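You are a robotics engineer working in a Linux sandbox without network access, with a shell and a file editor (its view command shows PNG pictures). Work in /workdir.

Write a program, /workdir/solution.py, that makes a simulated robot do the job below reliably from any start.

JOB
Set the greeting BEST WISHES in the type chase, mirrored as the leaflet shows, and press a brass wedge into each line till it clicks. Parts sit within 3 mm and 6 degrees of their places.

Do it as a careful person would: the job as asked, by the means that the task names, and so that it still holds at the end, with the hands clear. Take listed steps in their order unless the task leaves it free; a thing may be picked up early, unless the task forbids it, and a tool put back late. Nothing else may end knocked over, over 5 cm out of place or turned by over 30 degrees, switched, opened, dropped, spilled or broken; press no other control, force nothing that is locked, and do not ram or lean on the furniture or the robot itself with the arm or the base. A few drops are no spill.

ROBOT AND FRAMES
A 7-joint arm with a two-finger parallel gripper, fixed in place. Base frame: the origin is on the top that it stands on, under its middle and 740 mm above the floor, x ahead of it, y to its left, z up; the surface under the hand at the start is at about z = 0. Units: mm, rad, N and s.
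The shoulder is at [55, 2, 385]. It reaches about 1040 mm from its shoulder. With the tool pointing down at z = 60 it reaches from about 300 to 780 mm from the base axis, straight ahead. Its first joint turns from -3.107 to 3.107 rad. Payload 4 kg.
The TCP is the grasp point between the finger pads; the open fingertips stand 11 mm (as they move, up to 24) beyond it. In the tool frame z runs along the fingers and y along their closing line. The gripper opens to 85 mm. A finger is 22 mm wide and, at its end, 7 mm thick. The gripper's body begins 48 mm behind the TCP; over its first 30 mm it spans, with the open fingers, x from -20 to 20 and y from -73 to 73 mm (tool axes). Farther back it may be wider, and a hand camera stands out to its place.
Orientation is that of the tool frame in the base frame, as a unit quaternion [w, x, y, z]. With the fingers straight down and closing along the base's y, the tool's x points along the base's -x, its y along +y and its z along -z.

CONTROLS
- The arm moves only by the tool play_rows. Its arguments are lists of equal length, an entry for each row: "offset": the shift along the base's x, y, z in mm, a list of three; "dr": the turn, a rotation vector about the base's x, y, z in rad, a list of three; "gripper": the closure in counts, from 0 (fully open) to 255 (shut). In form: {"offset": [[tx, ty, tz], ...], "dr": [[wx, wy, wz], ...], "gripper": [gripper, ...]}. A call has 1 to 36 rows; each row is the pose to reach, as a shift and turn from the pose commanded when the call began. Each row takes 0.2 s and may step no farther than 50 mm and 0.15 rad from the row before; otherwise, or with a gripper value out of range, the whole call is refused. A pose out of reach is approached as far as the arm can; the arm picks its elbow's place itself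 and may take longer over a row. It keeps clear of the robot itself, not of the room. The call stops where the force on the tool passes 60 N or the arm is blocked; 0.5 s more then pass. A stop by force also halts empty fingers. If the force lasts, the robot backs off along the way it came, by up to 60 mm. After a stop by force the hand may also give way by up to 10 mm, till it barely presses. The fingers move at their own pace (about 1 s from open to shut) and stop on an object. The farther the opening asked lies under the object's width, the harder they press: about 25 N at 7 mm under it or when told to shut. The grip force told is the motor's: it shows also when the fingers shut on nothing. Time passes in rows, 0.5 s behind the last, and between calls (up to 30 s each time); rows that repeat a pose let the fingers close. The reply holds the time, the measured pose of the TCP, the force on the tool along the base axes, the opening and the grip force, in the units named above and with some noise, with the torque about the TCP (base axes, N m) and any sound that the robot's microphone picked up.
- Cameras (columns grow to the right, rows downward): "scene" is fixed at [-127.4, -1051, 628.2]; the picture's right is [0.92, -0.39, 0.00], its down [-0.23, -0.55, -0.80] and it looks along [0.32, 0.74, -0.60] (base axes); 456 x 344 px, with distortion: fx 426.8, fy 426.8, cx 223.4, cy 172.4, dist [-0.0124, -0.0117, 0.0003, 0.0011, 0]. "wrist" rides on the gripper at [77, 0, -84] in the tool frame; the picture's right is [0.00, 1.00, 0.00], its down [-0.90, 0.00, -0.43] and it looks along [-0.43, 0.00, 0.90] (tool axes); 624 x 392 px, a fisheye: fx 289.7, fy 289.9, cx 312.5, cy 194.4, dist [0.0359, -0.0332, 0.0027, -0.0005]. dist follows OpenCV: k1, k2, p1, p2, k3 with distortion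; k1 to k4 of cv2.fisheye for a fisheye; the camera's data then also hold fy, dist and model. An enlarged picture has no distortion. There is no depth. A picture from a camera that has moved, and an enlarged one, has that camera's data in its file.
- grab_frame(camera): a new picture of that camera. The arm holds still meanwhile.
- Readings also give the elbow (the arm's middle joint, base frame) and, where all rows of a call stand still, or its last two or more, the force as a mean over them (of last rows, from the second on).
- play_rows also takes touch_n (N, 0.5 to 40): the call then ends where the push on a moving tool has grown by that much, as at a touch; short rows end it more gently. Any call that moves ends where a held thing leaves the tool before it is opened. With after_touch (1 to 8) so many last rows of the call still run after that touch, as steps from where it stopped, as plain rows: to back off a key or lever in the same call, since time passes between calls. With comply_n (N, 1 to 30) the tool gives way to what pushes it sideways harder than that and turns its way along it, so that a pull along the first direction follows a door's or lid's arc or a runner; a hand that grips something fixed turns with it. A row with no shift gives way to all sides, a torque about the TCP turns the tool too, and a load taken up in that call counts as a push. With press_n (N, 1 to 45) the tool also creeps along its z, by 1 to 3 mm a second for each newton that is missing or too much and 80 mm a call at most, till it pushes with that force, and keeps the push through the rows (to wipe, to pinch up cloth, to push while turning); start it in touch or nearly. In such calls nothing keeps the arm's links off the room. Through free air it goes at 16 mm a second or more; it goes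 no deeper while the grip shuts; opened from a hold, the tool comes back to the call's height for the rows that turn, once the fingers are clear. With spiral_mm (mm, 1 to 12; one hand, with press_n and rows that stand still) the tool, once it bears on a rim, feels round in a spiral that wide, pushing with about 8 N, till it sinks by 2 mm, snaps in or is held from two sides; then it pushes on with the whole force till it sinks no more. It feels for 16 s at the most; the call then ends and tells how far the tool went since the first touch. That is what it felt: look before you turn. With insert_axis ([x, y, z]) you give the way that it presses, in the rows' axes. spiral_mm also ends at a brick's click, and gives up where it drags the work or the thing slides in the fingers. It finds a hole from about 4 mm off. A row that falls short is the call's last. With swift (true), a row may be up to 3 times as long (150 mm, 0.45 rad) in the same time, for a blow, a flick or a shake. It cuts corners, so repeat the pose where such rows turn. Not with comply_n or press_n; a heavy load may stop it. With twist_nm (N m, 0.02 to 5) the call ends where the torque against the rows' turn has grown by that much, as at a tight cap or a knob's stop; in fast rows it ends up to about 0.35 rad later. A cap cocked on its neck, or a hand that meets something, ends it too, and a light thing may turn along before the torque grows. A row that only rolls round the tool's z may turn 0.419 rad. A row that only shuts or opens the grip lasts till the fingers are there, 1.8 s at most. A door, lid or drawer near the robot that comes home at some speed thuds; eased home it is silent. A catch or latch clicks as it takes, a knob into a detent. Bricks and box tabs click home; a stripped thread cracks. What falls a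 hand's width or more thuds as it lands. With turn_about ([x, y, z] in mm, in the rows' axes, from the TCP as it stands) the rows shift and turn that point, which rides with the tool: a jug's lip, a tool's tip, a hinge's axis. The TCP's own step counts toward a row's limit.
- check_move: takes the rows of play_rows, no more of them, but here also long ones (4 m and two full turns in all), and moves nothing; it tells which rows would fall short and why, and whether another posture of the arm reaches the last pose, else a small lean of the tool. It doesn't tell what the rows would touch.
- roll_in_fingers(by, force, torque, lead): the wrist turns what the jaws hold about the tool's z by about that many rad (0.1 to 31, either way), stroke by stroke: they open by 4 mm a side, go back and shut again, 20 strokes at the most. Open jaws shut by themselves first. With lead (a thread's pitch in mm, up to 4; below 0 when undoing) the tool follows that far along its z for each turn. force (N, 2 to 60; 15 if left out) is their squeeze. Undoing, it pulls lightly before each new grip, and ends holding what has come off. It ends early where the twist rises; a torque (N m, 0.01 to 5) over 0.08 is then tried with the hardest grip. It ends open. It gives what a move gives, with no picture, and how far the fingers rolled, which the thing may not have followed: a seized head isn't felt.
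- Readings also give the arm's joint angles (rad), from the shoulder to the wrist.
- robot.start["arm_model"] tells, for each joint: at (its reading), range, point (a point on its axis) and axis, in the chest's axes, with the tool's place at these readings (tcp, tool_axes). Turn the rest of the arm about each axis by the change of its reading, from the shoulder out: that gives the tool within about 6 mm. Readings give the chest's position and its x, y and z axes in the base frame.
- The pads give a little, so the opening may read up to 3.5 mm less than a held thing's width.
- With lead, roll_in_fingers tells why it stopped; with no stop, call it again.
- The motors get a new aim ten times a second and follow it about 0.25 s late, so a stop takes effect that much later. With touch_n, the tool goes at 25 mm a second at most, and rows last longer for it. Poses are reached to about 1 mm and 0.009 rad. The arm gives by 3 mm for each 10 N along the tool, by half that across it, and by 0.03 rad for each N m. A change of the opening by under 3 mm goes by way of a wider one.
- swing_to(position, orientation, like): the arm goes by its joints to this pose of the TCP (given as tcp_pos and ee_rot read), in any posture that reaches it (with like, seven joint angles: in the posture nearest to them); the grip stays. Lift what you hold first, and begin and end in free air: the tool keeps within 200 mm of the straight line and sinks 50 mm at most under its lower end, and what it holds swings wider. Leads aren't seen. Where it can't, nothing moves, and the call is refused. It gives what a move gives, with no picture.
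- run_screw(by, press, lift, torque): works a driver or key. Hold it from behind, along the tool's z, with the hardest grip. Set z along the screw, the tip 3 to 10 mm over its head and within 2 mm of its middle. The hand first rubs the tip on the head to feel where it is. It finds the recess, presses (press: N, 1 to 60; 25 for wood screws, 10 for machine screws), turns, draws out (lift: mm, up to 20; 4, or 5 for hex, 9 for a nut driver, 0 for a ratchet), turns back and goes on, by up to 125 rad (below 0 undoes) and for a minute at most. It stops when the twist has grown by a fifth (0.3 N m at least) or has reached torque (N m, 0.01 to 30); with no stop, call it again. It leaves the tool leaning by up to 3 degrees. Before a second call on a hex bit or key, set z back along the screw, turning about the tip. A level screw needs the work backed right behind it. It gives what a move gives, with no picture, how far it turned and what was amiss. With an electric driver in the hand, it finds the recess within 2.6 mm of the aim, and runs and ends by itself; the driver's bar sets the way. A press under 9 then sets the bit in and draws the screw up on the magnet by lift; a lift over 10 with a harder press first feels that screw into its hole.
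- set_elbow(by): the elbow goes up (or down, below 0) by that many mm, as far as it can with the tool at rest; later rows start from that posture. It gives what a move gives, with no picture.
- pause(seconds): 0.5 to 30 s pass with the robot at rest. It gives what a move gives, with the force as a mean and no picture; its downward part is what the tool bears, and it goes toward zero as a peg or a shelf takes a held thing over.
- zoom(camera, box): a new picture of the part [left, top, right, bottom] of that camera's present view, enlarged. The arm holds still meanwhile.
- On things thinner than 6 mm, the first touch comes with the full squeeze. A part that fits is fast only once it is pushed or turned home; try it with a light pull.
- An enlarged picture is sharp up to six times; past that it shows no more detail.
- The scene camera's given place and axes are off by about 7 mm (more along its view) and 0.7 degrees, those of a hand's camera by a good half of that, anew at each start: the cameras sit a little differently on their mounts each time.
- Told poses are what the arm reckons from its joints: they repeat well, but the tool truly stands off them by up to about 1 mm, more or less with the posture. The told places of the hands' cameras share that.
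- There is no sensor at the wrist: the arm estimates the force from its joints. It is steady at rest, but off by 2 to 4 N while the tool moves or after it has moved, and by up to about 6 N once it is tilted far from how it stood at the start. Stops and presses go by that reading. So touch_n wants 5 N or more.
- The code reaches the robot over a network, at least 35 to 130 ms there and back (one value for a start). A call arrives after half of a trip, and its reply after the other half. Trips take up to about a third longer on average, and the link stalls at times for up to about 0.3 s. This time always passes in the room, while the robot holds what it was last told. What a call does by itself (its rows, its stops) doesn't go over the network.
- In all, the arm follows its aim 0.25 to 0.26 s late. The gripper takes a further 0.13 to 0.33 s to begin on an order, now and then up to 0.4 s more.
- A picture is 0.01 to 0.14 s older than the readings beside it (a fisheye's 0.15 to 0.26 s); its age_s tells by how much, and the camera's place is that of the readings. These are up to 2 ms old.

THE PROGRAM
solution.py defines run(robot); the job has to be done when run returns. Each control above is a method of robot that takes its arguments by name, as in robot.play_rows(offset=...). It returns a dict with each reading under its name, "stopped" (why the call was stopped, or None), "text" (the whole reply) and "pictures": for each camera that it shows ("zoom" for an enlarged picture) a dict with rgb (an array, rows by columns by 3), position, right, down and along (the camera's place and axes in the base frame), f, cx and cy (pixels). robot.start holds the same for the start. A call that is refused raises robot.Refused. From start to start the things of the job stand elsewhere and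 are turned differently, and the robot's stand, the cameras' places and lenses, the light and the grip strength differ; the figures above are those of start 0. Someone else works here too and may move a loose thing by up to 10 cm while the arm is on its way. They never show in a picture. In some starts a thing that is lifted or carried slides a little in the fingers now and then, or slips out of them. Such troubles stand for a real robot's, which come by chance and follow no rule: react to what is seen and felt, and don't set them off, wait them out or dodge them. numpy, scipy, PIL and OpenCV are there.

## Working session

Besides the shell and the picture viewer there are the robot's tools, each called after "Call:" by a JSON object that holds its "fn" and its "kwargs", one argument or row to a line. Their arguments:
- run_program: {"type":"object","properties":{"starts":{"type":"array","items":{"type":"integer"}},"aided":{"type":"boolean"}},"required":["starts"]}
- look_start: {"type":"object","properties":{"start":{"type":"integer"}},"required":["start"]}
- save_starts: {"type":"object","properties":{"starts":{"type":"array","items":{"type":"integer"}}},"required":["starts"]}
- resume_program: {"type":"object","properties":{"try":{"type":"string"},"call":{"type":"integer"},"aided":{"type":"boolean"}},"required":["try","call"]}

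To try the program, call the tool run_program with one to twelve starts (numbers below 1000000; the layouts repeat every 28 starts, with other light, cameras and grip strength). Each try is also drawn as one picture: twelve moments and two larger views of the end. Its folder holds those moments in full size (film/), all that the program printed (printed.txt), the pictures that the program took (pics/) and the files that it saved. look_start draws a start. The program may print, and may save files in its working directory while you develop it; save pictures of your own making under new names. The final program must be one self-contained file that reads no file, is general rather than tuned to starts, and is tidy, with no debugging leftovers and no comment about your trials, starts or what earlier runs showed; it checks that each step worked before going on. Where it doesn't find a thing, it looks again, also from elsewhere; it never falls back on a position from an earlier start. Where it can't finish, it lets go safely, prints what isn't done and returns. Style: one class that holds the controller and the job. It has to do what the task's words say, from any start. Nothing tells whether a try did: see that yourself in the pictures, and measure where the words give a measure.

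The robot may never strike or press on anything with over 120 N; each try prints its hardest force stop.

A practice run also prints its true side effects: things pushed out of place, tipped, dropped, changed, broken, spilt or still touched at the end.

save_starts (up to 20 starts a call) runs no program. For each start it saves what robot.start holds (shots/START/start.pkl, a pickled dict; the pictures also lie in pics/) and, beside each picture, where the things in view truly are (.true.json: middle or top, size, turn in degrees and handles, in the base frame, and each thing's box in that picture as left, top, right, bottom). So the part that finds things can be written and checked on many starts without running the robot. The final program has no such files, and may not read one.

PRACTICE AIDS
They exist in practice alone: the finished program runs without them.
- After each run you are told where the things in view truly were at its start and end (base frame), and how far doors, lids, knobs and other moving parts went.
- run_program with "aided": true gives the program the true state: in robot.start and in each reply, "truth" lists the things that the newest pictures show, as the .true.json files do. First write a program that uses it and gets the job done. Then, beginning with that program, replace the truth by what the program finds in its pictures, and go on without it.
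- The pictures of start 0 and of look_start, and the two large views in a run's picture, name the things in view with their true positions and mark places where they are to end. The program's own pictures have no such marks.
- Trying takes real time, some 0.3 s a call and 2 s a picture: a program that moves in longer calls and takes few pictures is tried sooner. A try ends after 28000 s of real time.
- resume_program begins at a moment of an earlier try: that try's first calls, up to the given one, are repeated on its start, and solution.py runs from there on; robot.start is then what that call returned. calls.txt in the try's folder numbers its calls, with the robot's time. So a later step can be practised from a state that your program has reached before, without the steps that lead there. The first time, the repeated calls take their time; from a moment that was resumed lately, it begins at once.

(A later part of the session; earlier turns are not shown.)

```bash
cd /workdir && cat src/e_sight.py
```

```text
    # ---- Pictures

    @staticmethod
    def camera_frame(picture):
        axes = np.array([picture["right"], picture["down"], picture["along"]]).T
        return frame(picture["position"], Rotation.from_matrix(axes).as_rotvec())

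    def view_of(self, picture):
        """The picture as logarithmic tones, with its camera and the state of the hand."""
        rgb = cv2.GaussianBlur(picture["rgb"].astype(np.float32), (0, 0), 0.7)
        told = self.camera_frame(picture)
        return Record(tones=np.log(rgb + 4) - self.balance, told=told, f=picture["f"],
                      centre=np.array([picture["cx"], picture["cy"]]), shape=rgb.shape[:2],
                      tool=told @ np.linalg.inv(self.mount), opening=self.opening())

    def zoom(self, point, radius):
        """An enlarged picture from the hand's camera of a ball around the point."""
        ray = to_local(self.tool() @ self.mount, point)
        off_axis = self.lens["f"] * np.arctan2(length(ray[:2]), ray[2]) * unit(ray[:2])
        size = np.array(self.lens["rgb"].shape[1::-1])
        pixel = np.clip(off_axis + (self.lens["cx"], self.lens["cy"]), 20, size - 20)
        half = self.lens["f"] * np.arctan(radius / length(ray))
        box = np.clip([pixel - half, pixel + half], 0, size).round().astype(int)
        reply = self.robot.zoom(camera="wrist", box=box.ravel().tolist())
        return self.view_of(reply["pictures"]["zoom"])

    def eye(self, view, error=None):
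        error = self.mount_error if error is None else error
        return view.told @ frame(error[:3], error[3:])

    def project(self, view, points, error=None):
        local = to_local(self.eye(view, error), points)
        return view.centre + view.f * local[..., :2] / np.maximum(local[..., 2:], 1)

    def on_plane(self, view, pixels, height):
        """Where the rays through the pixels meet a level plane."""
        eye, slopes = self.eye(view), (np.asarray(pixels) - view.centre) / view.f
        rays = slopes @ eye[:3, :2].T + eye[:3, 2]
        return eye[:3, 3] + rays * (height - eye[2, 3]) / np.minimum(rays[..., 2:], -0.05)

    def scale(self, view, point):
        """Pixels to a mm at this point."""
        return view.f / max(to_local(self.eye(view), point)[2], 20)

    def cover(self, view, points):
        """The mask of the convex body that the points span."""
        points = np.asarray(points)[to_local(self.eye(view), points)[:, 2] > 5]
        if not len(points):
            return np.zeros(view.shape, bool)
        return hull_mask(view.shape, self.project(view, points))

    def hidden(self, view, solids=()):
        """The mask of the picture's border, the hand, the leaflet, the stand and other solids."""
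        balls = self.hand_balls(view.opening)
        around = unit(grid(*[(-1, 0, 1)] * 3))
        skins = to_base(view.tool, balls[:, None, :3] + (balls[:, 3, None, None] + 1.5) * around)
        count = (len(balls) - len(HAND_BALLS)) // 2
        bodies = [skins[2 * count:2 * count + 5]]
        for finger in (skins[:count], skins[count:2 * count]):
            bodies += [finger[:-2], finger[balls[:count, 2] < fingertip(view.opening) - 30]]
        bodies += [grid(*np.linspace(low, high, 5).T) for low, high in STAND[1:]]
        sheet = grid(np.linspace(-1, 1, 7) * (SHEET[0] / 2 + 4), np.linspace(-4, SHEET[1] + 4, 7))
        bodies.append(np.vstack([self.on_sheet(sheet), self.on_sheet(sheet) * (1, 1, 0)]))
        mask = np.ones(view.shape, bool)
        mask[2:-2, 2:-2] = False
        for body in bodies + list(solids):
            mask |= self.cover(view, np.reshape(body, (-1, 3)))
        return mask

    def on_sheet(self, places, leaflet=None):
        """Points of the leaflet's sheet, given along and up from the middle of its foot edge."""
        leaflet = self.leaflet if leaflet is None else leaflet
        return to_base(leaflet @ frame(turn=(np.pi / 2 - LEAN, 0, 0)), np.insert(places, 2, 0, -1))

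    def set_balance(self, views):
        """Takes the colour cast out of the pictures; the table is their greenest large area."""
        tones = np.vstack([view.tones[::6, ::6].reshape(-1, 3) for view in views])
        green = tones @ GREEN
        table = np.median((tones - tones[:, 2:])[green > np.percentile(green, 80)], axis=0)
        cast = (table - TABLE_TONES).astype(np.float32)
        self.balance += cast
        for view in views:
            view.tones -= cast

    @staticmethod
    def materials(tones):
        """How much the tones look like wood or brass, like brass alone, and like ink."""
        red, green = tones[..., 0] - tones[..., 2], tones[..., 1] - tones[..., 2]
        body = np.minimum(ramp(red, 0.2, 0.36), ramp(green, 0.08, 0.26))
        return body, body * ramp(green, 0.52, 0.68), ramp(green, 0.18, 0.0)

    # ---- Fitting outlines

    def marks(self, view, pose, edges, reach, hidden):
        """Looks for the picture's edge across each edge of the model, up to the reach away."""
        pixels = self.project(view, to_base(pose, edges[:, :3]))
        along = unit(self.project(view, to_base(pose, edges[:, :3] + edges[:, 3:6])) - pixels)
        inward = along[:, ::-1] * (1, -1)
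        scale = self.scale(view, pose[:3, 3])
        span = max(2.4, reach * scale)
        step = max(0.6, span / 20)
        offsets = step * np.arange(-int(span / step) - 3, int(span / step) + 4)
        lines = pixels[:, None] + inward[:, None] * offsets[:, None]
        profiles = sum(sample(view.tones, lines + along[:, None] * side) for side in (-1.2, 0, 1.2))
        rises, offsets = (profiles[:, 4:] - profiles[:, :-4]) / 3, offsets[2:-2]
        strength = np.where(edges[:, 6:].any(1)[:, None], (rises * edges[:, None, 6:]).sum(2),
                            length(rises) / 1.7)
        before, here, after = strength[:, :-2], strength[:, 1:-1], strength[:, 2:]
        peaks = here * (here >= np.maximum(before, after)) * (1 - 0.5 * (offsets[1:-1] / span) ** 2)
        best = np.arange(len(edges)), peaks.argmax(1)
        bend = np.minimum(before[best] - 2 * here[best] + after[best], -1e-6)
        shift = offsets[1:-1][best[1]] + step * (before[best] - after[best]) / (2 * bend)
        found = peaks[best] > 0.04
        places = pixels + inward * (shift * found)[:, None]
        seen = sample(hidden.view(np.uint8), places) == 0
        keep = found & seen
        return Record(points=edges[keep, :3], pixels=places[keep], normals=inward[keep] / scale,
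                      count=max(seen.sum(), 0.3 * len(edges)), noise=max(0.15, 0.5 / scale))

    def misses(self, view, pose, marks, error=None):
        """How many mm the model's edges lie off the marks."""
        pixels = self.project(view, to_base(pose, marks.points), error)
        return ((pixels - marks.pixels) * marks.normals).sum(1)

    def align(self, view, pose, model, doubt, reaches, hidden, axes):
        """Fits the model's edges to the picture. Gives the pose and the share of edges met."""
        change, now = np.zeros(6), pose
        for reach in reaches:
            edges = model(to_local(now, self.eye(view)[:3, 3]))
            marks = self.marks(view, now, edges, reach, hidden)
            change = solve(lambda x: self.misses(view, changed(pose, x, axes), marks), change,
                           np.array(doubt, float), max(marks.noise, reach / 5))
            now = changed(pose, change, axes)
        misses = self.misses(view, now, marks) / (2.5 * marks.noise)
        return now, (1 / (1 + misses ** 2)).sum() / marks.count

    # ---- The leaflet

    def spot_leaflet(self, view, yaws, distances):
        """The likeness and the pose of the best match among sheets at these yaws and distances."""
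        pattern = np.ones(SHEET[::-1], np.float32)
        for left, bottom, right, top in GREY_PICTURES:
            pattern[bottom:top, left + SHEET[0] // 2:right + SHEET[0] // 2] = 0.55
        for picture in DARK_PICTURES:
            cv2.fillConvexPoly(pattern, np.array(picture) + (SHEET[0] // 2, 0), 0.2)
        pattern = cv2.resize(pattern, (42, 30), interpolation=cv2.INTER_AREA)
        light = cv2.GaussianBlur(np.exp(view.tones[..., 2]), (0, 0), view.f / 380)
        along = np.arange(-1000, 1001, 10.0)
        places = np.stack(np.meshgrid(along, (np.arange(30) + 0.5) * SHEET[1] / 30), -1)
        best = (-1.0, None)
        for yaw, distance in grid(yaws, distances):
            pose = frame(turn=yaw * UP) @ frame((0, distance, 0))
            if to_local(pose, view.told[:3, 3]) @ (0, -np.cos(LEAN), np.sin(LEAN)) < 100:
                continue
            pixels = self.project(view, self.on_sheet(places, pose)).astype(np.float32)
            strip = cv2.remap(light, pixels, None, cv2.INTER_LINEAR, borderValue=float(light.mean()))
            match = cv2.matchTemplate(strip, pattern, cv2.TM_CCOEFF_NORMED)[0]
            if match.max() > best[0]:
                best = (match.max(), pose @ frame((along[match.argmax()] + 205, 0, 0)))
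        return best

    def fit_leaflet(self, view):
        """Measures the leaflet in a picture from the hand, so that the hand may go nearer to it."""
        yaw = heading(self.leaflet[:3, 0]) + np.radians(np.arange(-6, 6.1, 1.5))
        distance = self.leaflet[:3, 1] @ self.leaflet[:3, 3] + np.arange(-90, 91, 6)
        likeness, rough = self.spot_leaflet(view, yaw, distance)
        if likeness < 0.55:
            return
        lean = frame(turn=(np.pi / 2 - LEAN, 0, 0))
        edges = np.vstack([loop(rectangle(SHEET[0] / 2, SHEET[1] / 2, SHEET[1] / 2), 0, ANY, 8)]
                          + [loop(picture, 0, DARK, 8) for picture in DARK_PICTURES])
        pose, share = self.align(view, rough @ lean, lambda eye: edges,
                                 (10, 10, 0.01, 1e-4, 1e-4, 0.03), (12, 7, 4),
                                 np.zeros(view.shape, bool), rough)
        if share > 0.35:
            self.leaflet, self.leaflet_margin = pose @ np.linalg.inv(lean), 6.0

    # ---- The chase

    @staticmethod
    def chase_edges(eye):
        body = rectangle(CHASE_HALF[0], CHASE_TOP / 2, CHASE_TOP / 2)
        edges = [prism_edges(body, CHASE_HALF[1], eye, SLATE, 3)[0], loop(PLATE, CHASE_TOP, WARM, 2)]
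        edges += [loop(np.add(ARROW, (0, y)), CHASE_TOP, RED, 2) for y, _ in LINES]
        return np.vstack(edges)

    def spot_chase(self, view):
        """The likeness and the pose of what looks most like the chase, to a few mm."""
        cell, half = 3.0, 38
        steps = cell * np.arange(-130, 131)
        origin = self.on_plane(view, np.array(view.shape[::-1]) / 2, CHASE_TOP)
        points = origin + np.stack([*np.meshgrid(steps, steps), np.zeros((len(steps),) * 2)], -1)
        pixels = self.project(view, points)
        slate = 2 * ramp(sample(view.tones, pixels) @ SLATE, -0.06, 0.06) - 1
        slate = (slate * (sample(self.hidden(view).view(np.uint8), pixels) == 0)).astype(np.float32)
        pattern = np.zeros((2 * half + 1,) * 2, np.float32)
        shapes = [(rectangle(CHASE_HALF[0] + 12, CHASE_HALF[1] + 12), -1), (rectangle(*CHASE_HALF), 1),
                  (PLATE, -4)] + [(rectangle(LINE_END, LINE_HALF, y), 0.1) for y, _ in LINES]
        for polygon, weight in shapes:
            cv2.fillConvexPoly(pattern, np.round(np.array(polygon) / cell + half).astype(int), weight)
        best = (-1.0, None)
        for degrees in range(0, 360, 3):
            turn = cv2.getRotationMatrix2D((half, half), -degrees, 1 / 1.0)
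            turned = cv2.warpAffine(pattern, turn, pattern.shape)
            match = cv2.matchTemplate(slate, turned, cv2.TM_CCORR) / abs(pattern).sum()
            row, column = np.unravel_index(match.argmax(), match.shape)
            if match.max() > best[0]:
                place = points[row + half, column + half] * (1, 1, 0)
                best = (match.max(), frame(place, np.radians(degrees) * UP))
        return best

    def fit_chase(self, view, guess, reaches, loose=1.0):
        solids = [to_base(part.pose, corners(part.kind)) for part in self.set_parts()]
        if self.held:
            solids.append(to_base(view.tool, self.load()))
        doubt = (reaches[0], reaches[0], 0.7 * loose, 0.001 * loose, 0.001 * loose, reaches[0] / 100)
        pose, share = self.align(view, guess, self.chase_edges, doubt, reaches,
                                 grow(self.hidden(view, solids), 3), guess)
        return pose, share

    def see_chase(self, view):
        """Measures the chase, even if it has been moved. Tells whether the picture shows it."""
        pose, share = self.fit_chase(view, upright(self.chase), (3, 1.5, 0.8))
        if share < 0.6:
            pose, share = self.fit_chase(view, self.spot_chase(view)[1], (7, 4, 2, 1))
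        if share >= 0.6:
            self.chase = pose
        return share >= 0.6

    def calibrate(self, views):
        """Finds how the camera sits on the hand from several views of the chase, if they agree."""
        poses = [self.fit_chase(view, self.spot_chase(view)[1], (8, 4, 2, 1), 8)[0] for view in views]
        rough, change = upright(poses[-1]), np.r_[self.mount_error, np.zeros(6)]
        doubt = np.array([5, 5, 5, 0.01, 0.01, 0.01, 10, 10, 0.3, 0.001, 0.001, 0.05])
        marks = [self.marks(view, pose, self.chase_edges(to_local(pose, view.told[:3, 3])), 1.0,
                            grow(self.hidden(view), 3)) for view, pose in zip(views, poses)]

        def misses(x):
            pose = changed(rough, x[6:], rough)
            return [self.misses(view, pose, mark, x[:6]) for view, mark in zip(views, marks)]

        for noise in (5, 2, 0.7, 0.25):
            change = solve(lambda x: np.concatenate(misses(x)), change, doubt, noise)
        shares = [(abs(miss) < 0.9).sum() / mark.count for miss, mark in zip(misses(change), marks)]
        if min(shares) > 0.6:
            self.mount_error, self.chase = change[:6], changed(rough, change[6:], rough)
        return min(shares) > 0.6

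    # ---- The table

    def chart(self, view):
        """Notes where the picture shows the bare table; wide patches of other colour are trays."""
        pixels = self.project(view, self.cells).reshape(MAP_SHAPE + (2,))
        seen = sample(self.hidden(view).view(np.uint8), pixels) == 0
        tones = sample(cv2.blur(view.tones, (3, 3)), pixels)
        bare = (tones @ GREEN > 0.11) & (tones @ RED < -0.08)
        self.plain[seen] = np.where(bare, 1, -1)[seen]
        self.raised = grow(grow(self.plain <= 0, -6), 6)
        self.ground = np.where(grow(self.raised, 1), TRAY_RIM, 0.0)
        self.ground[grow(self.raised, -5) & (self.plain < 0)] = TRAY_FLOOR

    def floors(self, point):
        """The heights at which a part may rest here."""
        x, y, _ = to_local(self.chase, point)
        if abs(x) < CHASE_HALF[0] and abs(y) < CHASE_HALF[1]:
            return CHASE_FLOOR, CHASE_TOP, CHASE_FLOOR + BODY + RELIEF
        return (TRAY_FLOOR if self.raised[self.cell(point)] else 0.0,)

    # ---- The parts

    def make_stencils(self):
        """Every face at every turn, a mm to the cell: 1 for ink and -1 for wood."""
        stencils = []
        for kind, rings in self.polygons.items():
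            face = np.zeros((164, 164), np.float32)
            for shape, weight in (([np.array(rectangle(WIDTHS[kind] / 2, DEPTH / 2))], -1), (rings, 1)):
                cv2.fillPoly(face, [np.round(4 * ring + 81.5).astype(int) for ring in shape], weight)
            for degrees in range(0, 360, 6):
                turn = cv2.getRotationMatrix2D((81.5, 81.5), -degrees, 1)
                stencils.append(cv2.resize(cv2.warpAffine(face, turn, face.shape), (41, 41),
                                           interpolation=cv2.INTER_AREA).ravel())
        return np.array(stencils)

    def part_edges(self, kind, eye, where="loose"):
        """The edges that the eye sees of a loose, a held or a set part; of a set one only its top."""
        if where == "set":
            edges = [loop(rectangle(WIDTHS[kind] / 2, DEPTH / 2), BODY, WARM, 1.2)]
            edges[0][abs(edges[0][:, 4]) > 0.5, 6:] = ANY
        else:
            inset = SHADED_RIM if where == "held" else 0.0
            body = [(x - np.copysign(inset, x), np.clip(z, inset, BODY - inset)) for x, z in section(kind)]
            edges = list(prism_edges(body, DEPTH / 2 - inset, eye, WARM, 1.2))
        if kind != "wedge" and unit(eye - BODY * UP)[2] > 0.3:
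            relief = self.reliefs[kind].copy()
            facing = (np.cross(relief[:, 3:6], UP) * (eye - relief[:, :3])).sum(1) > 0
            relief[facing, 2] = BODY
            edges.append(relief)
        return np.vstack(edges)

    def agreement(self, view, part, hidden, where="loose"):
        """How well the colours inside a part's outline agree with its wood, brass and ink."""
        points = corners(part.kind, relief=False)
        if where == "set":
            points = points[points[:, 2] == BODY]
        pixels = self.project(view, to_base(part.pose, points))
        scale = self.scale(view, middle(part))
        low = np.maximum(pixels.min(0) - 3 * scale, 0).astype(int)
        high = np.maximum(pixels.max(0) + 3 * scale, 0).astype(int)
        window = np.s_[low[1]:high[1], low[0]:high[0]]
        if not hidden[window].size:
            return 0.0
        body, brass, ink = self.materials(view.tones[window])
        solid, raised = hull_mask(body.shape, pixels - low), np.zeros(body.shape, np.uint8)
        for height in np.linspace(BODY, BODY + RELIEF, 2 + int(2 * scale)):
            rings = [self.project(view, to_base(part.pose, np.insert(ring, 2, height, 1))) - low
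                     for ring in self.polygons.get(part.kind, ())]
            cv2.fillPoly(raised, [np.round(8 * ring).astype(np.int32) for ring in rings], 1, shift=3)
        raised = raised.astype(bool)
        if to_local(part.pose, self.eye(view)[:3, 3])[2] < BODY:
            raised &= ~solid
        agree = np.where(raised, ink, (body + brass) / 2 if part.kind == "wedge" else body - brass / 4)
        area = solid | raised
        seen = area & ~hidden[window]
        return float(agree[seen].sum() / max(seen.sum(), 0.7 * area.sum(), 1))

    def fit_part(self, view, guess, doubt, reaches, hidden, axes=None, where="loose"):
        """The part as fitted to the picture from a guess, with a score from 0 to 1."""
        axes = moved(np.eye(4) if axes is None else axes, 0)
        axes[:3, 3] = middle(guess)
        pose, share = self.align(view, guess.pose, lambda eye: self.part_edges(guess.kind, eye, where),
                                 doubt, reaches, hidden, axes)
        part = Record(kind=guess.kind, pose=pose)
        part.share, part.agree = share, self.agreement(view, part, hidden, where)
        part.score = float(np.sqrt(share) * part.agree)
        return part

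    def face_guesses(self, view, blob, floor):
        """Standing blocks whose faces best match some place in the blob."""
        height = floor + BODY + RELIEF / 2
        spread = self.on_plane(view, np.argwhere(blob)[::5, ::-1], height)
        axes = [np.arange(low - 20, high + 21) for low, high in zip(spread.min(0), spread.max(0))]
        points = np.stack(np.broadcast_arrays(*np.meshgrid(axes[0], axes[1]), height), -1)
        pixels = self.project(view, points)
        body, _, ink = self.materials(view.tones)
        inside = sample(hull_mask(blob.shape, np.argwhere(blob)[:, ::-1]).view(np.uint8), pixels)
        blur = max(0.3, 0.35 * self.scale(view, spread[0]))
        face = sample(cv2.GaussianBlur(ink - body, (0, 0), blur), pixels) * grow(inside, 2)
        places = np.argwhere(grow(inside, -3)[20:-20, 20:-20])
        if not len(places):
            return []
        windows = np.lib.stride_tricks.sliding_window_view(face, (41, 41))[tuple(places.T)]
        gains = windows.reshape(len(places), -1) @ self.stencils.T - 0.35 * abs(self.stencils).sum(1)
        gains = gains.reshape(len(places), len(self.polygons), -1)
        guesses = []
        for index in np.argsort(-gains.max((0, 2)))[:3]:
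            place, turn = np.unravel_index(gains[:, index].argmax(), gains[:, index].shape)
            foot = np.r_[points[tuple(places[place] + 20)][:2], floor]
            kind = list(self.polygons)[index]
            guesses += [Record(kind=kind, pose=frame(foot, (np.radians(6 * turn) + flip) * UP))
                        for flip in ((0, np.pi) if kind in ("S", "H") else (0,))]
        return guesses

    def shape_guesses(self, view, blob, floor, kinds, sides):
        """Parts of these kinds, resting on these sides, whose outline is most like the blob's."""
        eye, height = self.eye(view)[:3, 3], floor + BODY / 2
        outline = self.on_plane(view, cv2.convexHull(np.argwhere(blob)[:, ::-1].astype(np.int32))[:, 0], height)
        directions = level(np.linspace(0, 2 * np.pi, 24, endpoint=False))
        support = (outline @ directions.T).max(0)
        centre = 2 * support @ directions / len(directions) + floor * UP
        turns = np.array([frame(turn=yaw * UP) for yaw in np.radians(np.arange(0, 360, 5))])
        guesses = []
        for kind, side in itertools.product(kinds, sides):
            rest = resting(kind, frame(turn=side), np.zeros(3))
            points = to_base(rest, corners(kind, False)) @ turns[:, :3, :3].transpose(0, 2, 1) + centre
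            shadow = eye + (points - eye) * (height - eye[2]) / (points[..., 2:] - eye[2])
            gaps = support - (shadow @ directions.T).max(1)
            shifts = 2 * gaps @ directions / len(directions)
            errors = np.sqrt(((gaps - shifts @ directions.T) ** 2).mean(1))
            for index in np.flatnonzero((errors <= np.roll(errors, 1)) & (errors < np.roll(errors, -1))):
                pose = moved(turns[index] @ rest, centre + shifts[index])
                guesses.append((errors[index], Record(kind=kind, pose=pose)))
        guesses.sort(key=lambda entry: entry[0])
        return [guess for error, guess in guesses[:4 * len(sides) * len(kinds)] if error < 2.5]

    def identify(self, view, blob, hidden):
        """The part that best explains the blob or a piece of it, if any does."""
        centre = self.on_plane(view, np.argwhere(blob).mean(0)[::-1], BODY * 0.7)
        floors = self.floors(centre)
        guesses = [part for part in self.parts if part.kind and length(middle(part) - centre) < 15]
        for floor in floors:
            guesses += self.face_guesses(view, blob, floor)
            guesses += self.shape_guesses(view, blob, floor, ["wedge"], SIDES[:1])[:2]
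        fits = [self.fit_part(view, guess, (2, 2, 0.4, 0.003, 0.003, 0.08), (2.5, 1.3, 0.8), hidden)
                for guess in guesses]
        if max([fit.score for fit in fits], default=0) < SURE and self.dropped:
            guesses = sorted(fits, key=lambda fit: -fit.score)[:2]
            for floor in floors:
                guesses += self.shape_guesses(view, blob, floor, sorted(self.dropped), SIDES[1:])
            for doubt in ((2, 2, 0.4, 0.003, 0.003, 0.08), (3, 3, 3, 0.2, 0.2, 0.1)):
                if max([fit.score for fit in fits], default=0) < SURE:
                    fits += [self.fit_part(view, guess, doubt, (4, 2.5, 1.3, 0.8), hidden)
                             for guess in guesses]
        best = max(fits, key=lambda fit: (fit.score - 0.4) * WIDTHS[fit.kind] ** 0.25, default=None)
        return best if best and best.score > LIKELY else None

    def observe(self, view):
        """Brings the list of loose parts up to date with what the picture shows of them."""
        solids = [to_base(part.pose, corners(part.kind) * 1.06) for part in self.set_parts()]
        signs = [PLATE] + [np.add(ARROW, (0, y)) for y, _ in LINES]
        if self.held:
            solids.append(to_base(view.tool, self.load()))
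        hidden = self.hidden(view, solids)
        scale = self.scale(view, self.on_plane(view, np.array(view.shape[::-1]) / 2, BODY))
        warm = (view.tones @ WARM > 0.28) & ~hidden
        for sign in signs:
            warm &= ~grow(self.cover(view, to_base(self.chase, np.insert(sign, 2, CHASE_TOP, 1))), scale)
        warm = grow(grow(grow(warm, 2.8 * scale), -4.8 * scale), 2 * scale)
        near_hidden, found = grow(hidden, 2), []
        for _ in range(40):
            count, labels, stats, _ = cv2.connectedComponentsWithStats(warm.view(np.uint8))
            if count < 2 or stats[1:, cv2.CC_STAT_AREA].max() < 110 * scale ** 2:
                break
            blob = labels == 1 + stats[1:, cv2.CC_STAT_AREA].argmax()
            spread = self.on_plane(view, np.argwhere(blob)[:, ::-1], BODY / 2)
            small = np.ptp(spread, axis=0).max() < 130
            part = self.identify(view, blob, hidden) if small else None
            if part:
                cover = self.cover(view, to_base(part.pose, corners(part.kind)))
                if (cover & hidden).sum() < 0.12 * cover.sum() and (cover & blob).any():
                    found.append(part)
                    warm = grow(grow(warm & ~grow(cover, scale), -2.5 * scale), 2.5 * scale)
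                    continue
            if small and not (blob & near_hidden).any():
                centre, size, degrees = cv2.minAreaRect(spread[:, :2].astype(np.float32))
                extent = np.array([(-size[0] / 2, -size[1] / 2, 0), (size[0] / 2, size[1] / 2, 30)])
                found.append(Record(kind=None, extent=extent, score=0.0,
                                    pose=frame((*centre, 0), np.radians(degrees) * UP)))
            warm &= ~blob
        self.merge(view, found, hidden)

    def merge(self, view, found, hidden):
        """Known parts give way to those found, and go where the picture shows that they are gone."""
        kept = []
        for part in self.parts:
            points = to_base(part.pose, corners(part.kind) if part.kind else part.extent)
            same = [new for new in found if length((middle(new) - middle(part))[:2]) < 12]
            if same and part.kind and not same[0].kind and self.agreement(view, part, hidden) > 0.6:
                found = [new for new in found if new is not same[0]]
                kept.append(part)
            elif not same:
                covered = sample(hidden.view(np.uint8), self.project(view, points)).mean()
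                if covered > 0.25 or part.kind and self.agreement(view, part, hidden) > 0.4:
                    kept.append(part)
        self.parts = kept + found

    def see_hold(self):
        """Measures how the part sits in the fingers. Tells whether the picture shows it."""
        guess = Record(kind=self.held.kind, pose=self.tool() @ self.held.grip)
        view = self.zoom(middle(guess), 30)
        clear, best = np.zeros(view.shape, bool), None
        shifts = grid((0, -5, 5, -10, 10), (0,), (0, 5, 10, -5), (0,), (0, -0.3, 0.3, -0.6, 0.6), (0,))
        for shift in sorted(shifts, key=lambda x: length(x * (1, 0, 1, 0, 15, 0))):
            guess.pose = view.tool @ changed(self.held.grip, shift, frame(18 * UP))
            fit = self.fit_part(view, guess, (3, 0.7, 3, 0.004, 0.12, 0.004), (4, 2, 1, 0.5), clear,
                                view.tool, "held")
            if best is None or fit.share > best.share:
                best = fit
            if best.share > 0.68:
                break
        if best.share > 0.55:
            self.held.grip = np.linalg.inv(view.tool) @ best.pose
        return best.share > 0.55

    def see_seat(self, view, slot, seat):
        """The part of a slot as the picture shows it, fitted from where it should sit."""
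        guess = Record(kind=slot.kind, pose=self.chase @ seat)
        return self.fit_part(view, guess, (2, 0.5, 0.5, 0.01, 0.01, 0.02), (2.5, 1.2, 0.6),
                             self.hidden(view), self.chase, "set")
```

```bash
cd /workdir && cat src/f_job.py src/z_dev.py src/y_run.py
```

```text
    # ---- Looking around

    def look(self, target, distance, radius, yaw=None):
        """Takes the camera to a steep and free view of the target, and gives the picture."""
        states = grid((0,), (0,), (0,), np.radians(np.arange(0, 360, 15)),
                      np.radians((-20, -10, 0, 12, 25, 40, 55)), (0,))
        poses = tool_poses(states)
        rays = poses[:, :3, :3] @ SIGHT
        poses[:, :3, 3] = target - distance * rays - poses[:, :3, :3] @ self.mount[:3, 3]
        sight = target - rays[:, None] * np.linspace(30, distance, 16)[:, None]
        blocked = np.minimum(self.leaflet_distance(sight), self.stand_distance(sight)) < 15
        wish, weight = (tool_state(self.tool())[3], 0.3) if yaw is None else (yaw, 3.0)
        costs = (self.posture(poses)[1] + 8 * (1 + rays[:, 2]) + 8 * blocked.mean(1)
                 + weight * abs(wrap(states[:, 3] - wish)))
        costs[self.clearance(poses, FULL_OPENING, load=self.load()) < 15] = np.inf
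        order = [index for index in np.argsort(costs)[:12] if np.isfinite(costs[index])]
        self.travel(*poses[order])
        if not self.held:
            self.set_opening(FULL_OPENING)
        return self.zoom(target, radius)

    def look_for_parts(self, target, distance, radius, yaw=None):
        view = self.look(target, distance, radius, yaw)
        self.see_chase(view)
        if distance > 300:
            self.chart(view)
        self.observe(view)

    def table_spots(self, along=(-300, 40, 380), out=(-370, -50)):
        """Places that are spread over the table before the leaflet, in a winding order."""
        places = [(x, y, 0) for row, y in enumerate(out) for x in along[::1 - 2 * (row % 2)]]
        return to_base(self.leaflet, places)

    def find_leaflet(self):
        """The leaflet, seen by the fixed camera, marks the workplace and the wall behind it."""
        start = self.tool()
        self.glide(moved(start, max(0, 390 - start[2, 3]) * UP), step=40)
        view = self.view_of(self.robot.grab_frame(camera="scene")["pictures"]["scene"])
        likeness, pose = self.spot_leaflet(view, np.radians(np.arange(0, 360, 3)),
                                           np.arange(200, 900, 12))
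        if likeness < 0.55:
            turn = -0.5 * np.sign(self.reading["joint angles"][0]) * UP
            self.glide(frame(self.shoulder, turn) @ frame(-self.shoulder) @ self.tool(), step=40)
            raise RuntimeError("the leaflet is not in view")
        self.leaflet = pose

    def explore(self):
        """Looks the table over, measures the camera on the chase and lists the parts."""
        spots = self.table_spots()
        if length(spots[0] - self.tool()[:3, 3]) > length(spots[-1] - self.tool()[:3, 3]):
            spots = spots[::-1]
        views = []
        for spot in spots:
            with contextlib.suppress(RuntimeError):
                views.append(self.look(spot + self.random.normal(0, 8, 3), 430, 240))
        self.set_balance(views)
        rough = max((self.spot_chase(view) for view in views), key=lambda match: match[0])[1]
        centre = to_base(rough, CHASE_TOP * UP)
        bearing = heading(centre - self.shoulder)
        turns = np.array([-1.9, -0.6, 0.6, 1.9]) * np.copysign(1, -self.reading["joint angles"][6])
        if not self.calibrate([self.look(centre, distance, 125, bearing + turn)
                               for turn, distance in zip(turns, (210, 300, 210, 300))]):
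            raise RuntimeError("the chase is not found")
        with contextlib.suppress(RuntimeError):
            self.fit_leaflet(self.look(self.on_sheet((0, 120)), 480, 270, heading(self.leaflet[:3, 1])))
        for view in views:
            self.chart(view)
        for view in views:
            self.observe(view)

    def find_chase(self):
        """Looks for the chase around its last place, from higher up."""
        for distance, radius in ((330, 200), (450, 280)):
            if self.see_chase(self.look(self.chase[:3, 3], distance, radius,
                                        self.random.uniform(-np.pi, np.pi) if distance > 400 else None)):
                return
        raise RuntimeError("the chase is not where it was")

    def search(self, kind):
        """Looks at whatever is in doubt, then over the whole table, until such a part is known."""
        needed = [slot.kind for slot in self.slots if slot.seat is None] + ["A", "R"]
        known = [part.kind for part in self.parts]
        doubtful = [part for part in self.parts if known.count(part.kind) > needed.count(part.kind)]
        doubtful = [middle(part) for part in sorted(doubtful, key=lambda part: part.score)
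                    if length(middle(part) - self.chase[:3, 3]) < 700]
        doubtful.sort(key=lambda place: length(place - self.tool()[:3, 3]))
        looks = [(place, 230, 70, None) for place in doubtful[:6]]
        looks += [(spot, 370, 210, None) for spot in self.table_spots((-410, -140, 140, 410), (-470, -220, 30))]
        looks += [(place, 230, 70, self.random.uniform(-np.pi, np.pi)) for place in doubtful]
        for place, *how in looks:
            with contextlib.suppress(RuntimeError):
                self.look_for_parts(place + self.random.normal(0, 8, 3) * (1, 1, 0), *how)
            if any(part.kind == kind for part in self.parts):
                return
        self.setbacks += 10
        raise RuntimeError(f"no {kind} is found")

    # ---- Picking up

    def setting_holds(self, part, slot):
        """Holds from which a standing part goes straight into the slot, the fingers to the free side."""
        holds = []
        if part.kind != slot.kind or part.pose[2, 2] < 0.99:
            return holds
        shift = -max(0.0, FINGER_HALF + 1.5 - WIDTHS[part.kind] / 2)
        flips = (0, np.pi) if part.kind in SYMMETRIC else (0,)
        for flip, yaw, rise in grid(flips, (0, np.pi), (0, 2.5)):
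            hand = tool_poses([shift, 0, GRIP_HEIGHT + rise + fingertip(DEPTH), yaw, 0, 0])[0]
            hold = Record(pose=part.pose @ frame(turn=flip * UP) @ hand, grip=np.linalg.inv(hand),
                          width=DEPTH, spread=DEPTH, kind=part.kind)
            hold.cost = rise / 3 + self.posture(self.over_slot(slot, hold.grip))[1].max()
            holds.append(hold)
        return holds

    @staticmethod
    def landings(grip):
        """The sides on which a part that is held like this can be put down, the foot first."""
        ups = np.array([grip[:3, :3] @ frame(turn=side)[2, :3] for side in SIDES])
        tilts = np.degrees(np.arctan2(ups[:, 0], -ups[:, 2]))
        return np.flatnonzero((abs(ups[:, 1]) < 0.25) & (tilts > -47) & (tilts < 66))

    def carrying_holds(self, part):
        """Holds of any tilt that serve to take a part to a better place or to stand it up."""
        holds = []
        for axis, width in enumerate((WIDTHS[part.kind], DEPTH)):
            for sign, tilt in grid((1, -1), np.radians(np.arange(-40, 61, 10))):
                across = sign * part.pose[:3, axis]
                down = unit(across * across[2] - UP)
                hand = np.eye(4)
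                hand[:3, :3] = np.array([np.cross(across, down), across, down]).T
                hand = hand @ frame(turn=(0, tilt, 0))
                sides = self.landings(np.linalg.inv(hand) @ part.pose)
                if abs(across[2]) > 0.6 or not len(sides):
                    continue
                cost = 4 + max(tilt, -2 * tilt) + 3 * abs(across[2]) + 20 * (sides[0] > 0) + 20 * (sides[0] > 4)
                for rise, depth in ((4, 9), (3, 5), (7, 8), (7, 4)):
                    hand[:3, 3] = middle(part) + rise * UP + (depth - fingertip(width)) * hand[:3, 2]
                    for skew in np.radians((0, 10, -10, 20, -20)):
                        holds.append(Record(
                            pose=changed(hand, (0, 0, 0, 0, 0, skew), frame(middle(part))),
                            grip=np.linalg.inv(hand) @ part.pose, width=width, kind=part.kind,
                            spread=width + 24 * abs(np.sin(skew)),
                            cost=cost + 5 * abs(skew) + (rise - depth + 5) / 6))
        return holds

    def choose_hold(self, part, slot):
        """The best hold on the part that leaves room for the hand; None if there is none."""
        holds = self.setting_holds(part, slot) + self.carrying_holds(part)
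        poses = np.array([hold.pose for hold in holds])
        costs = np.array([hold.cost for hold in holds])
        costs += np.maximum(self.posture(poses)[1], self.posture(poses @ frame(-HOVER * UP))[1])
        costs += 0.15 * abs(wrap(heading(poses[:, :3, 1]) - heading(self.tool()[:3, 1])))
        for failed in self.failed_holds:
            costs += [3 * (length(difference(pose, failed) * (1, 1, 1, 30, 30, 30)) < 5) for pose in poses]
        best = Record(cost=np.inf)
        for index in np.argsort(costs):
            if costs[index] >= best.cost:
                break
            hold = holds[index]
            way = np.array([hold.pose @ frame(-back * UP) for back in (0, 8, 18, 32, HOVER)])
            room = self.clearance(way[:1], hold.width, part)[0] + 0.5
            for play in (16, 10, 6):
                gap = min(room, self.clearance(way, hold.spread + play, part).min())
                cost = costs[index] + (16 - play) / 12 + max(0, 4 - gap) / 2
                if gap > 1 and cost < best.cost:
                    best = Record(**{**vars(hold), "cost": cost, "opening": hold.spread + play,
                                     "hover": way[-1], "part": part})
        return best if np.isfinite(best.cost) else None

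    def choose_part(self, slot):
        """A hold on what has to be picked up next."""
        wanted = [part for part in self.parts if part.kind and len(self.floors(middle(part))) > 1]
        if not wanted and not any(part.kind == slot.kind for part in self.parts):
            self.search(slot.kind)
        wanted = wanted or [part for part in self.parts if part.kind == slot.kind]
        in_the_way = [part for part in self.parts if part.kind not in (None, "A", "R")
                      and any(0 < length(middle(part) - middle(other)) < 90 for other in wanted)]
        for parts in (wanted, in_the_way):
            holds = [hold for hold in (self.choose_hold(part, slot) for part in parts) if hold]
            if holds:
                return min(holds, key=lambda hold: hold.cost
                           + length(middle(hold.part) - self.tool()[:3, 3]) / 400)
        self.look_for_parts(middle(wanted[0]), 330, 150, self.random.uniform(-np.pi, np.pi))
        raise RuntimeError(f"the hand finds no room at the {wanted[0].kind}")

    def fetch(self, slot):
        """Goes to the part, has a close look at it and picks it up."""
        hold = self.choose_part(slot)
        for _ in range(4):
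            place = middle(hold.part)
            self.failed_holds.append(hold.pose)
            self.set_opening(hold.opening)
            self.travel(hold.hover)
            self.failed_holds.pop()
            known = list(self.parts)
            self.observe(self.zoom(place, 55))
            fresh = [part for part in self.parts if part.kind == hold.kind
                     and length(middle(part) - place) < 25 and not any(part is old for old in known)]
            if not fresh:
                self.failed_holds.append(hold.pose)
                self.look_for_parts(place, 330, 170)
                raise RuntimeError(f"the {hold.kind} is not where it was")
            hold = self.choose_hold(fresh[0], slot)
            if hold is None:
                raise RuntimeError(f"the hand finds no room at the {fresh[0].kind}")
            offset = difference(hold.hover, self.tool())
            if length(offset[:3]) < 20 and length(offset[3:]) < 0.25:
                return self.pick_up(hold)
        raise RuntimeError(f"the looks at the {hold.kind} disagree")

    def pick_up(self, hold):
        self.set_opening(hold.opening)
        self.glide(hold.hover, rest=1)
        arrived = self.glide(hold.pose, touch=12, rest=1)
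        if arrived:
            self.set_opening(hold.width - 8)
        if not arrived or not -3.5 < self.opening() - hold.width < 2:
            self.set_opening(hold.opening)
            self.glide(hold.hover)
            self.failed_holds.append(hold.pose)
            raise RuntimeError(f"the fingers did not close on the {hold.kind}")
        self.parts = [part for part in self.parts if part is not hold.part]
        grip = np.linalg.inv(self.tool()) @ hold.pose @ hold.grip
        self.held = Record(kind=hold.kind, width=self.opening(), grip=hold.grip, trusted=True)
        self.held.grip[::2, 3] = grip[::2, 3]
        self.rise()
        self.check_hold()

    def rise(self):
        """Takes the hand up to the carrying height: straight up if there is room, else backwards."""
        start = self.tool()
        lowest = start[2, 3] - 35 if self.held is None else to_base(start, self.load())[:, 2].min()
        height = CARRY_HEIGHT - 35 - lowest
        if height > 1:
            back = -start[:3, 2]
            ways = [[moved(start, lift * UP), moved(start, height * UP + away * (back - back[2] * UP))]
                    for lift, away in ((12, 0), (5, HOVER), (2, 2 * HOVER))]
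            rooms = [self.clearance(np.array(way[1:]), self.opening(), load=self.load())[0]
                     if np.isfinite(self.posture(np.array(way))[1]).all() else -np.inf for way in ways]
            first, last = ways[np.argmax(np.minimum(rooms, 8))]
            self.play([first if height > 12 else last, *self.straight(last, 20, first)])

    def check_hold(self):
        """Notices a part that has slipped out of the fingers."""
        if self.held and self.opening() < self.held.width - 3:
            self.dropped.add(self.held.kind)
            self.fall = to_base(self.tool() @ self.held.grip, (0, 0, 0)) * (1, 1, 0)
            kind, self.held = self.held.kind, None
            raise RuntimeError(f"the {kind} slipped out of the fingers")

    # ---- Putting down

    def let_go(self, opening):
        kind, pose = self.held.kind, self.tool() @ self.held.grip
        self.held = None
        self.set_opening(opening)
        return Record(kind=kind, pose=pose, score=LIKELY)

    def free_spots(self):
        """Places on the bare table or in a tray that are handy and well away from everything."""
        table = grow((self.plain > 0) | (self.ground == 0), -5) & grow(self.ground == 0, -9)
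        spots = self.cells.reshape(MAP_SHAPE + (3,)) + self.ground[..., None] * UP
        spots = spots[::5, ::5][(table | grow(self.ground == TRAY_FLOOR, -7))[::5, ::5]]
        room = np.min([box_distance(to_local(pose, spots + 10 * UP), low, high)
                       for pose, low, high in self.low_boxes()] + [self.room_distance(spots) - 40], 0)
        radius = length((spots - self.shoulder)[:, :2])
        costs = (length(spots - self.tool()[:3, 3]) / 300 + length(spots - self.chase[:3, 3]) / 600
                 + np.maximum(60 - room, 0) / 10 + np.maximum(abs(radius - 470) - 130, 0) / 20)
        return spots[[index for index in np.argsort(costs)[:150] if room[index] > 30]]

    def choose_landing(self, spots):
        """Poses for the held part at the first of the spots that suits the arm, standing if it can."""
        grip, back = np.linalg.inv(self.held.grip), frame(-HOVER * UP)
        for side, spot in itertools.product(self.landings(self.held.grip), spots):
            places = np.array([resting(self.held.kind, frame(turn=yaw * UP) @ frame(turn=SIDES[side]), spot)
                               for yaw in np.radians(np.arange(0, 360, 15))])
            poses = places @ grip
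            costs = self.posture(poses)[1] + self.posture(poses @ back)[1]
            costs += 0.3 * abs(wrap(heading(poses[:, :3, 1]) - heading(self.tool()[:3, 1])))
            lifted = poses + np.outer((0, 0, 6, 0), (0, 0, 0, 1))
            room = np.minimum(self.clearance(lifted, self.held.width + 16),
                              self.clearance(poses @ back, self.held.width + 16))
            order = [index for index in np.argsort(costs) if costs[index] < 2.5 and room[index] > 4]
            if order:
                return places[order[:4]]
        raise RuntimeError("there is no free place for the held part")

    def put_down(self):
        """Puts the held part on a free spot, from where it can be gripped anew."""
        self.see_hold()
        places = self.choose_landing(self.free_spots())
        lift = (CARRY_HEIGHT - 33) * UP
        index = self.travel(*[moved(place @ np.linalg.inv(self.held.grip), lift) for place in places])
        place = places[index]
        self.observe(self.zoom(place[:3, 3], 70))
        if any(length(middle(part) - place[:3, 3]) < 42 for part in self.parts):
            raise RuntimeError("the free spot is taken")
        self.see_hold()
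        goal = place @ np.linalg.inv(self.held.grip)
        self.glide(moved(goal, 25 * UP))
        self.glide(moved(goal, -0.5 * UP), touch=8, rest=1)
        self.check_hold()
        part = self.let_go(self.held.width + 16)
        self.glide(self.tool() @ frame(-HOVER * UP))
        self.parts.append(part)

    # ---- Setting

    def seat_for(self, slot):
        """Where the part belongs, in the chase's frame; a wedge goes to the middle of the gap."""
        x = slot.x
        before = self.slots[slot.number - 1]
        if slot.kind == "wedge":
            end = before.x if before.seat is None else before.seat[0, 3]
            x = (end - WIDTHS[before.kind] / 2 - LINE_END) / 2
        return frame((x, slot.y, CHASE_FLOOR))

    def over_slot(self, slot, grip, heights=(0, CARRY_HEIGHT - 45), back=0.0):
        """Tool poses that hold a part so high over its seat, and so far back from its neighbour."""
        seat = self.chase @ self.seat_for(slot)
        return np.array([seat @ frame((-back, 0, height)) @ np.linalg.inv(grip) for height in heights])

    def suits(self, slot):
        """Whether the part, as it is held, can be set with the fingers clear of chase and type."""
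        held = self.held
        if held.kind != slot.kind or not held.trusted or abs(held.grip[1, 1]) < 0.99:
            return False
        pads = to_local(held.grip, grid((-FINGER_HALF, FINGER_HALF), (0,),
                                        fingertip(DEPTH) - np.array([0, 12])))
        poses = self.over_slot(slot, held.grip)
        return (pads[:, 2].min() > CHASE_TOP - CHASE_FLOOR + 0.4 and held.grip[2, 2] < -0.93
                and (slot.first or pads[:, 0].max() < WIDTHS[slot.kind] / 2 + 0.3)
                and np.isfinite(self.posture(poses)[1]).all()
                and self.clearance(poses, RELEASE).min() > 0)

    def set_part(self, slot):
        """Lowers the held part into the line and slides it up to its neighbour."""
        last = slot.kind == "wedge" or self.slots[slot.number + 1].seat is not None
        back = 0.0 if last else 2.2
        self.travel(self.over_slot(slot, self.held.grip, back=back)[1])
        if not self.see_chase(self.zoom(to_base(self.chase, (slot.x, slot.y, CHASE_TOP)), 110)):
            return self.find_chase()
        self.held.trusted = self.see_hold()
        entry, above, high = self.over_slot(slot, self.held.grip, (0.3, 13, 26), back)
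        if not self.suits(slot) or length(difference(high, self.tool())[:2]) > 15:
            return
        self.glide(high)
        self.glide(above, touch=12, rest=1)
        self.settle(above)
        self.sounds.clear()
        self.glide(entry, step=4, touch=14, rest=1)
        self.check_hold()
        if slot.kind == "wedge" and self.tool()[2, 3] < entry[2, 3] + 5:
            self.push_home(slot, entry, (2, 4, 6))
        elif self.tool()[2, 3] > entry[2, 3] + 2.5:
            self.glide(high)
            raise RuntimeError(f"the {slot.kind} did not go into the line")
        elif not last:
            self.glide(self.over_slot(slot, self.held.grip, (0.3,), -0.9)[0], step=1, touch=9, rest=2)
        self.let_go(RELEASE)
        slot.seat = self.seat_for(slot)
        self.glide(moved(self.tool(), 40 * UP), rest=2)
        self.check_seats([slot], self.zoom(to_base(self.chase, (slot.x, slot.y, CHASE_TOP)), 75))

    def push_home(self, slot, contact, depths):
        """Presses step by step past the pose of first contact until the wedge clicks."""
        for depth in depths:
            if not self.sounds:
                self.glide(moved(contact, -depth * UP), step=1.5, touch=20, rest=1)
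            if self.reading["ft_force"][2] > 40:
                break
        slot.clicked = any("snap" in sound or "click" in sound for sound in self.sounds)

    def press(self, slot):
        """Presses a wedge that is in its gap with the shut fingers."""
        seat = self.chase @ slot.seat
        hands = [seat @ tool_poses([-6, 0, BODY + fingertip(0), yaw, 0, 0])[0] for yaw in (0, np.pi)]
        hands.sort(key=lambda hand: self.posture(hand[None])[1][0])
        contact = hands[self.travel(*[moved(hand, 30 * UP) for hand in hands])]
        self.set_opening(0)
        self.sounds.clear()
        self.glide(contact, step=5, touch=10)
        self.push_home(slot, self.tool(), (3, 6, 9, 12, 14))
        self.glide(moved(contact, 30 * UP))
        if not slot.clicked:
            self.setbacks += 4
            self.check_line(slot.y)
            raise RuntimeError("the wedge did not click")

    def misplaced(self, slots, view):
        """The slots whose parts the picture does not show in their places."""
        if not self.see_chase(view):
            return slots
        wrong = []
        for slot in slots:
            seat = self.seat_for(slot)
            part = self.see_seat(view, slot, seat)
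            error = difference(np.linalg.inv(self.chase) @ part.pose, seat)
            if part.score > LIKELY and abs(error[0]) < 1.4 and length(error[3:]) < 0.07:
                slot.seat = frame(seat[:3, 3] + (error[0], 0, 0))
            elif not slot.clicked:
                wrong.append(slot)
        return wrong

    def check_seats(self, slots, view):
        """Parts that two looks do not show in their places count as loose again."""
        wrong = self.misplaced(slots, view)
        if wrong:
            view = self.look(to_base(self.chase, CHASE_TOP * UP), 220, 110)
            wrong = self.misplaced(wrong, view)
        for slot in wrong:
            self.parts.append(Record(kind=slot.kind, pose=self.chase @ slot.seat, score=0.0))
            self.dropped.add(slot.kind)
            slot.seat = None
        if wrong:
            self.observe(view)
            raise RuntimeError(f"the {wrong[0].kind} is not in its place")

    def check_line(self, y):
        view = self.look(to_base(self.chase, (0, y, CHASE_TOP)), 220, 100)
        self.check_seats([slot for slot in self.slots if slot.y == y and slot.seat is not None], view)
        self.checked.add(y)

    # ---- The job

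    def open_slots(self):
        return [slot for slot in self.slots
                if slot.seat is None or slot.kind == "wedge" and not slot.clicked]

    def step(self):
        """Does the next thing that the state of the work calls for."""
        slot = self.open_slots()[0]
        if self.leaflet is None:
            self.find_leaflet()
        elif self.chase is None:
            self.explore()
        elif self.fall is not None:
            place, self.fall = self.fall, None
            self.look_for_parts(place, 330, 170)
        elif self.held and self.suits(slot):
            self.set_part(slot)
        elif self.held:
            self.put_down()
        elif slot.seat is not None:
            self.press(slot)
        elif slot.kind == "wedge" and slot.y not in self.checked:
            self.check_line(slot.y)
        else:
            self.fetch(slot)

    def attempt(self, action):
        """Runs an action; after a setback the hand is taken up, so that the work can go on."""
        try:
            action()
        except (RuntimeError, ValueError, self.robot.Refused) as trouble:
            print(f"Setback: {trouble}")
            self.setbacks += 1
            if self.leaflet is not None:
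                with contextlib.suppress(RuntimeError, self.robot.Refused):
                    self.rise()
                    self.check_hold()

    def withdraw(self):
        """Leaves the hand high over the chase, with a last look at both lines."""
        view = self.look(to_base(self.chase, CHASE_TOP * UP), 260, 110)
        self.check_seats([slot for slot in self.slots if slot.seat is not None], view)

    def work(self):
        for _ in range(200):
            if not self.open_slots() or self.setbacks > 45:
                break
            self.attempt(self.step)
        for _ in range(3):
            if self.held:
                self.attempt(self.put_down)
        if self.chase is not None:
            self.attempt(self.withdraw)
        for slot in self.open_slots():
            line = 1 + [y for y, _ in LINES].index(slot.y)
            print(f"Not done: the {slot.kind} in line {line} is not",
                  "in its place" if slot.seat is None else "pressed home")
        if not self.open_slots():
            print("Both lines are set and their wedges have clicked.")
import pickle, time, traceback, sys, builtins


def print(*a, **k):
    with open("dev.txt", "a") as f:
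        builtins.print(*a, file=f)


def _r(a, n=1):
    return np.round(np.asarray(a, float), n).tolist()


def _p(pose):
    r = Rotation.from_matrix(pose[:3, :3])
    return f"{_r(pose[:3, 3])} yaw {np.degrees(heading(pose[:3, 0])):.1f} tilt {np.degrees(np.arccos(np.clip(pose[2, 2], -1, 1))):.1f}"


STATE = ("leaflet", "leaflet_margin", "chase", "parts", "held", "slots", "mount_error", "balance", "dropped", "checked")


class Dev(Typesetter):
    log = None
    limit = None

    def say(self, *a):
        print(f"[{self.reading['time']:.0f}s #{len(self.log or ())}]", *a)

    def view_of(self, picture):
        view = super().view_of(picture)
        if self.log is None:
            self.log = []
        names = [f.name for f in traceback.extract_stack()[-7:-2]]
        view.number = len(self.log)
        entry = dict(by=names, reading={k: v for k, v in self.reading.items() if k not in ("pictures", "truth", "arm_model")},
                     state={k: getattr(self, k) for k in STATE}, picture={k: v for k, v in picture.items() if k != "rgb"},
                     png=cv2.imencode(".png", picture["rgb"])[1], maps=cv2.imencode(".png", (self.plain + 1).astype(np.uint8))[1])
        self.log.append(1)
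        with open("views.pkl", "ab") as f:
            pickle.dump(entry, f)
        return view

    def note(self, reply):
        super().note(reply)
        if reply["stopped"] or "out of reach" in reply["text"] and "elbow" not in traceback.extract_stack()[-2].name or reply.get("heard"):
            self.say("  !", reply["stopped"], reply.get("heard"), "F", reply["ft_force"], "at", reply["tcp_pos"], "w", reply["grip_width"],
                     "OUT" if "out of reach" in reply["text"] else "", [f.name for f in traceback.extract_stack()[-6:-2]])

    def unwind(self):
        self.say("unwind", self.reading["joint angles"])
        super().unwind()

    def calibrate(self, views):
        ok = super().calibrate(views)
        self.say("calibrate", ok, _r(self.mount_error[:3], 2), _r(np.degrees(self.mount_error[3:]), 2), ok and _p(self.chase), "balance", _r(self.balance, 2))
        return ok

    def fit_leaflet(self, view):
        old = self.leaflet
        super().fit_leaflet(view)
        self.say("leaflet", _p(old), "->", _p(self.leaflet), self.leaflet_margin)

    def explore(self):
        super().explore()
        for p in self.parts:
            self.say("  part", p.kind, _p(p.pose), round(p.score, 2))
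        if self.limit == "explore":
            self.setbacks = 100

    def pick_up(self, hold):
        self.say("pick", hold.kind, _p(hold.part.pose), "score", round(hold.part.score, 2), "cost", round(hold.cost, 1), "open", round(hold.opening),
                 "tool", _r(np.degrees(tool_state(hold.pose)[3:]), 0))
        super().pick_up(hold)

    def see_hold(self):
        old = self.held.grip
        ok = super().see_hold()
        d = difference(self.held.grip @ frame((0, 0, 15)), old @ frame((0, 0, 15)))
        self.say("  hold", ok, _r(d[:3]), _r(np.degrees(d[3:])), "w", self.opening())
        return ok

    def see_chase(self, view, **k):
        old = self.chase
        ok = super().see_chase(view, **k)
        d = difference(np.linalg.inv(old) @ self.chase, np.eye(4))
        if not ok or length(d[:3]) > 1.0 or length(d[3:]) > 0.01:
            self.say("  chase", ok, _r(d[:3]), _r(np.degrees(d[3:])))
        return ok

    def see_seat(self, view, slot, seat):
        part = super().see_seat(view, slot, seat)
        d = difference(np.linalg.inv(self.chase) @ part.pose, seat)
        self.say("  seat", slot.kind, _r(d[:3]), _r(np.degrees(d[3:])), round(part.share, 2), round(part.agree, 2))
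        return part

    def put_down(self):
        self.say("put_down", self.held.kind)
        super().put_down()

    def search(self, kind):
        self.say("search", kind)
        super().search(kind)

    def press(self, slot):
        self.say("press")
        super().press(slot)


def run(robot):
    t = Dev(robot)
    pickle.dump({k: v for k, v in robot.start.items() if k != "truth"}, open("start.pkl", "wb"))
    t.limit = LIMIT
    t.work()
    t.say("END setbacks", t.setbacks, "open", len(t.open_slots()), "cpu", round(time.process_time()))
    builtins.print("END setbacks", t.setbacks, "open", len(t.open_slots()))


LIMIT = None
def run(robot):
    Typesetter(robot).work()
```

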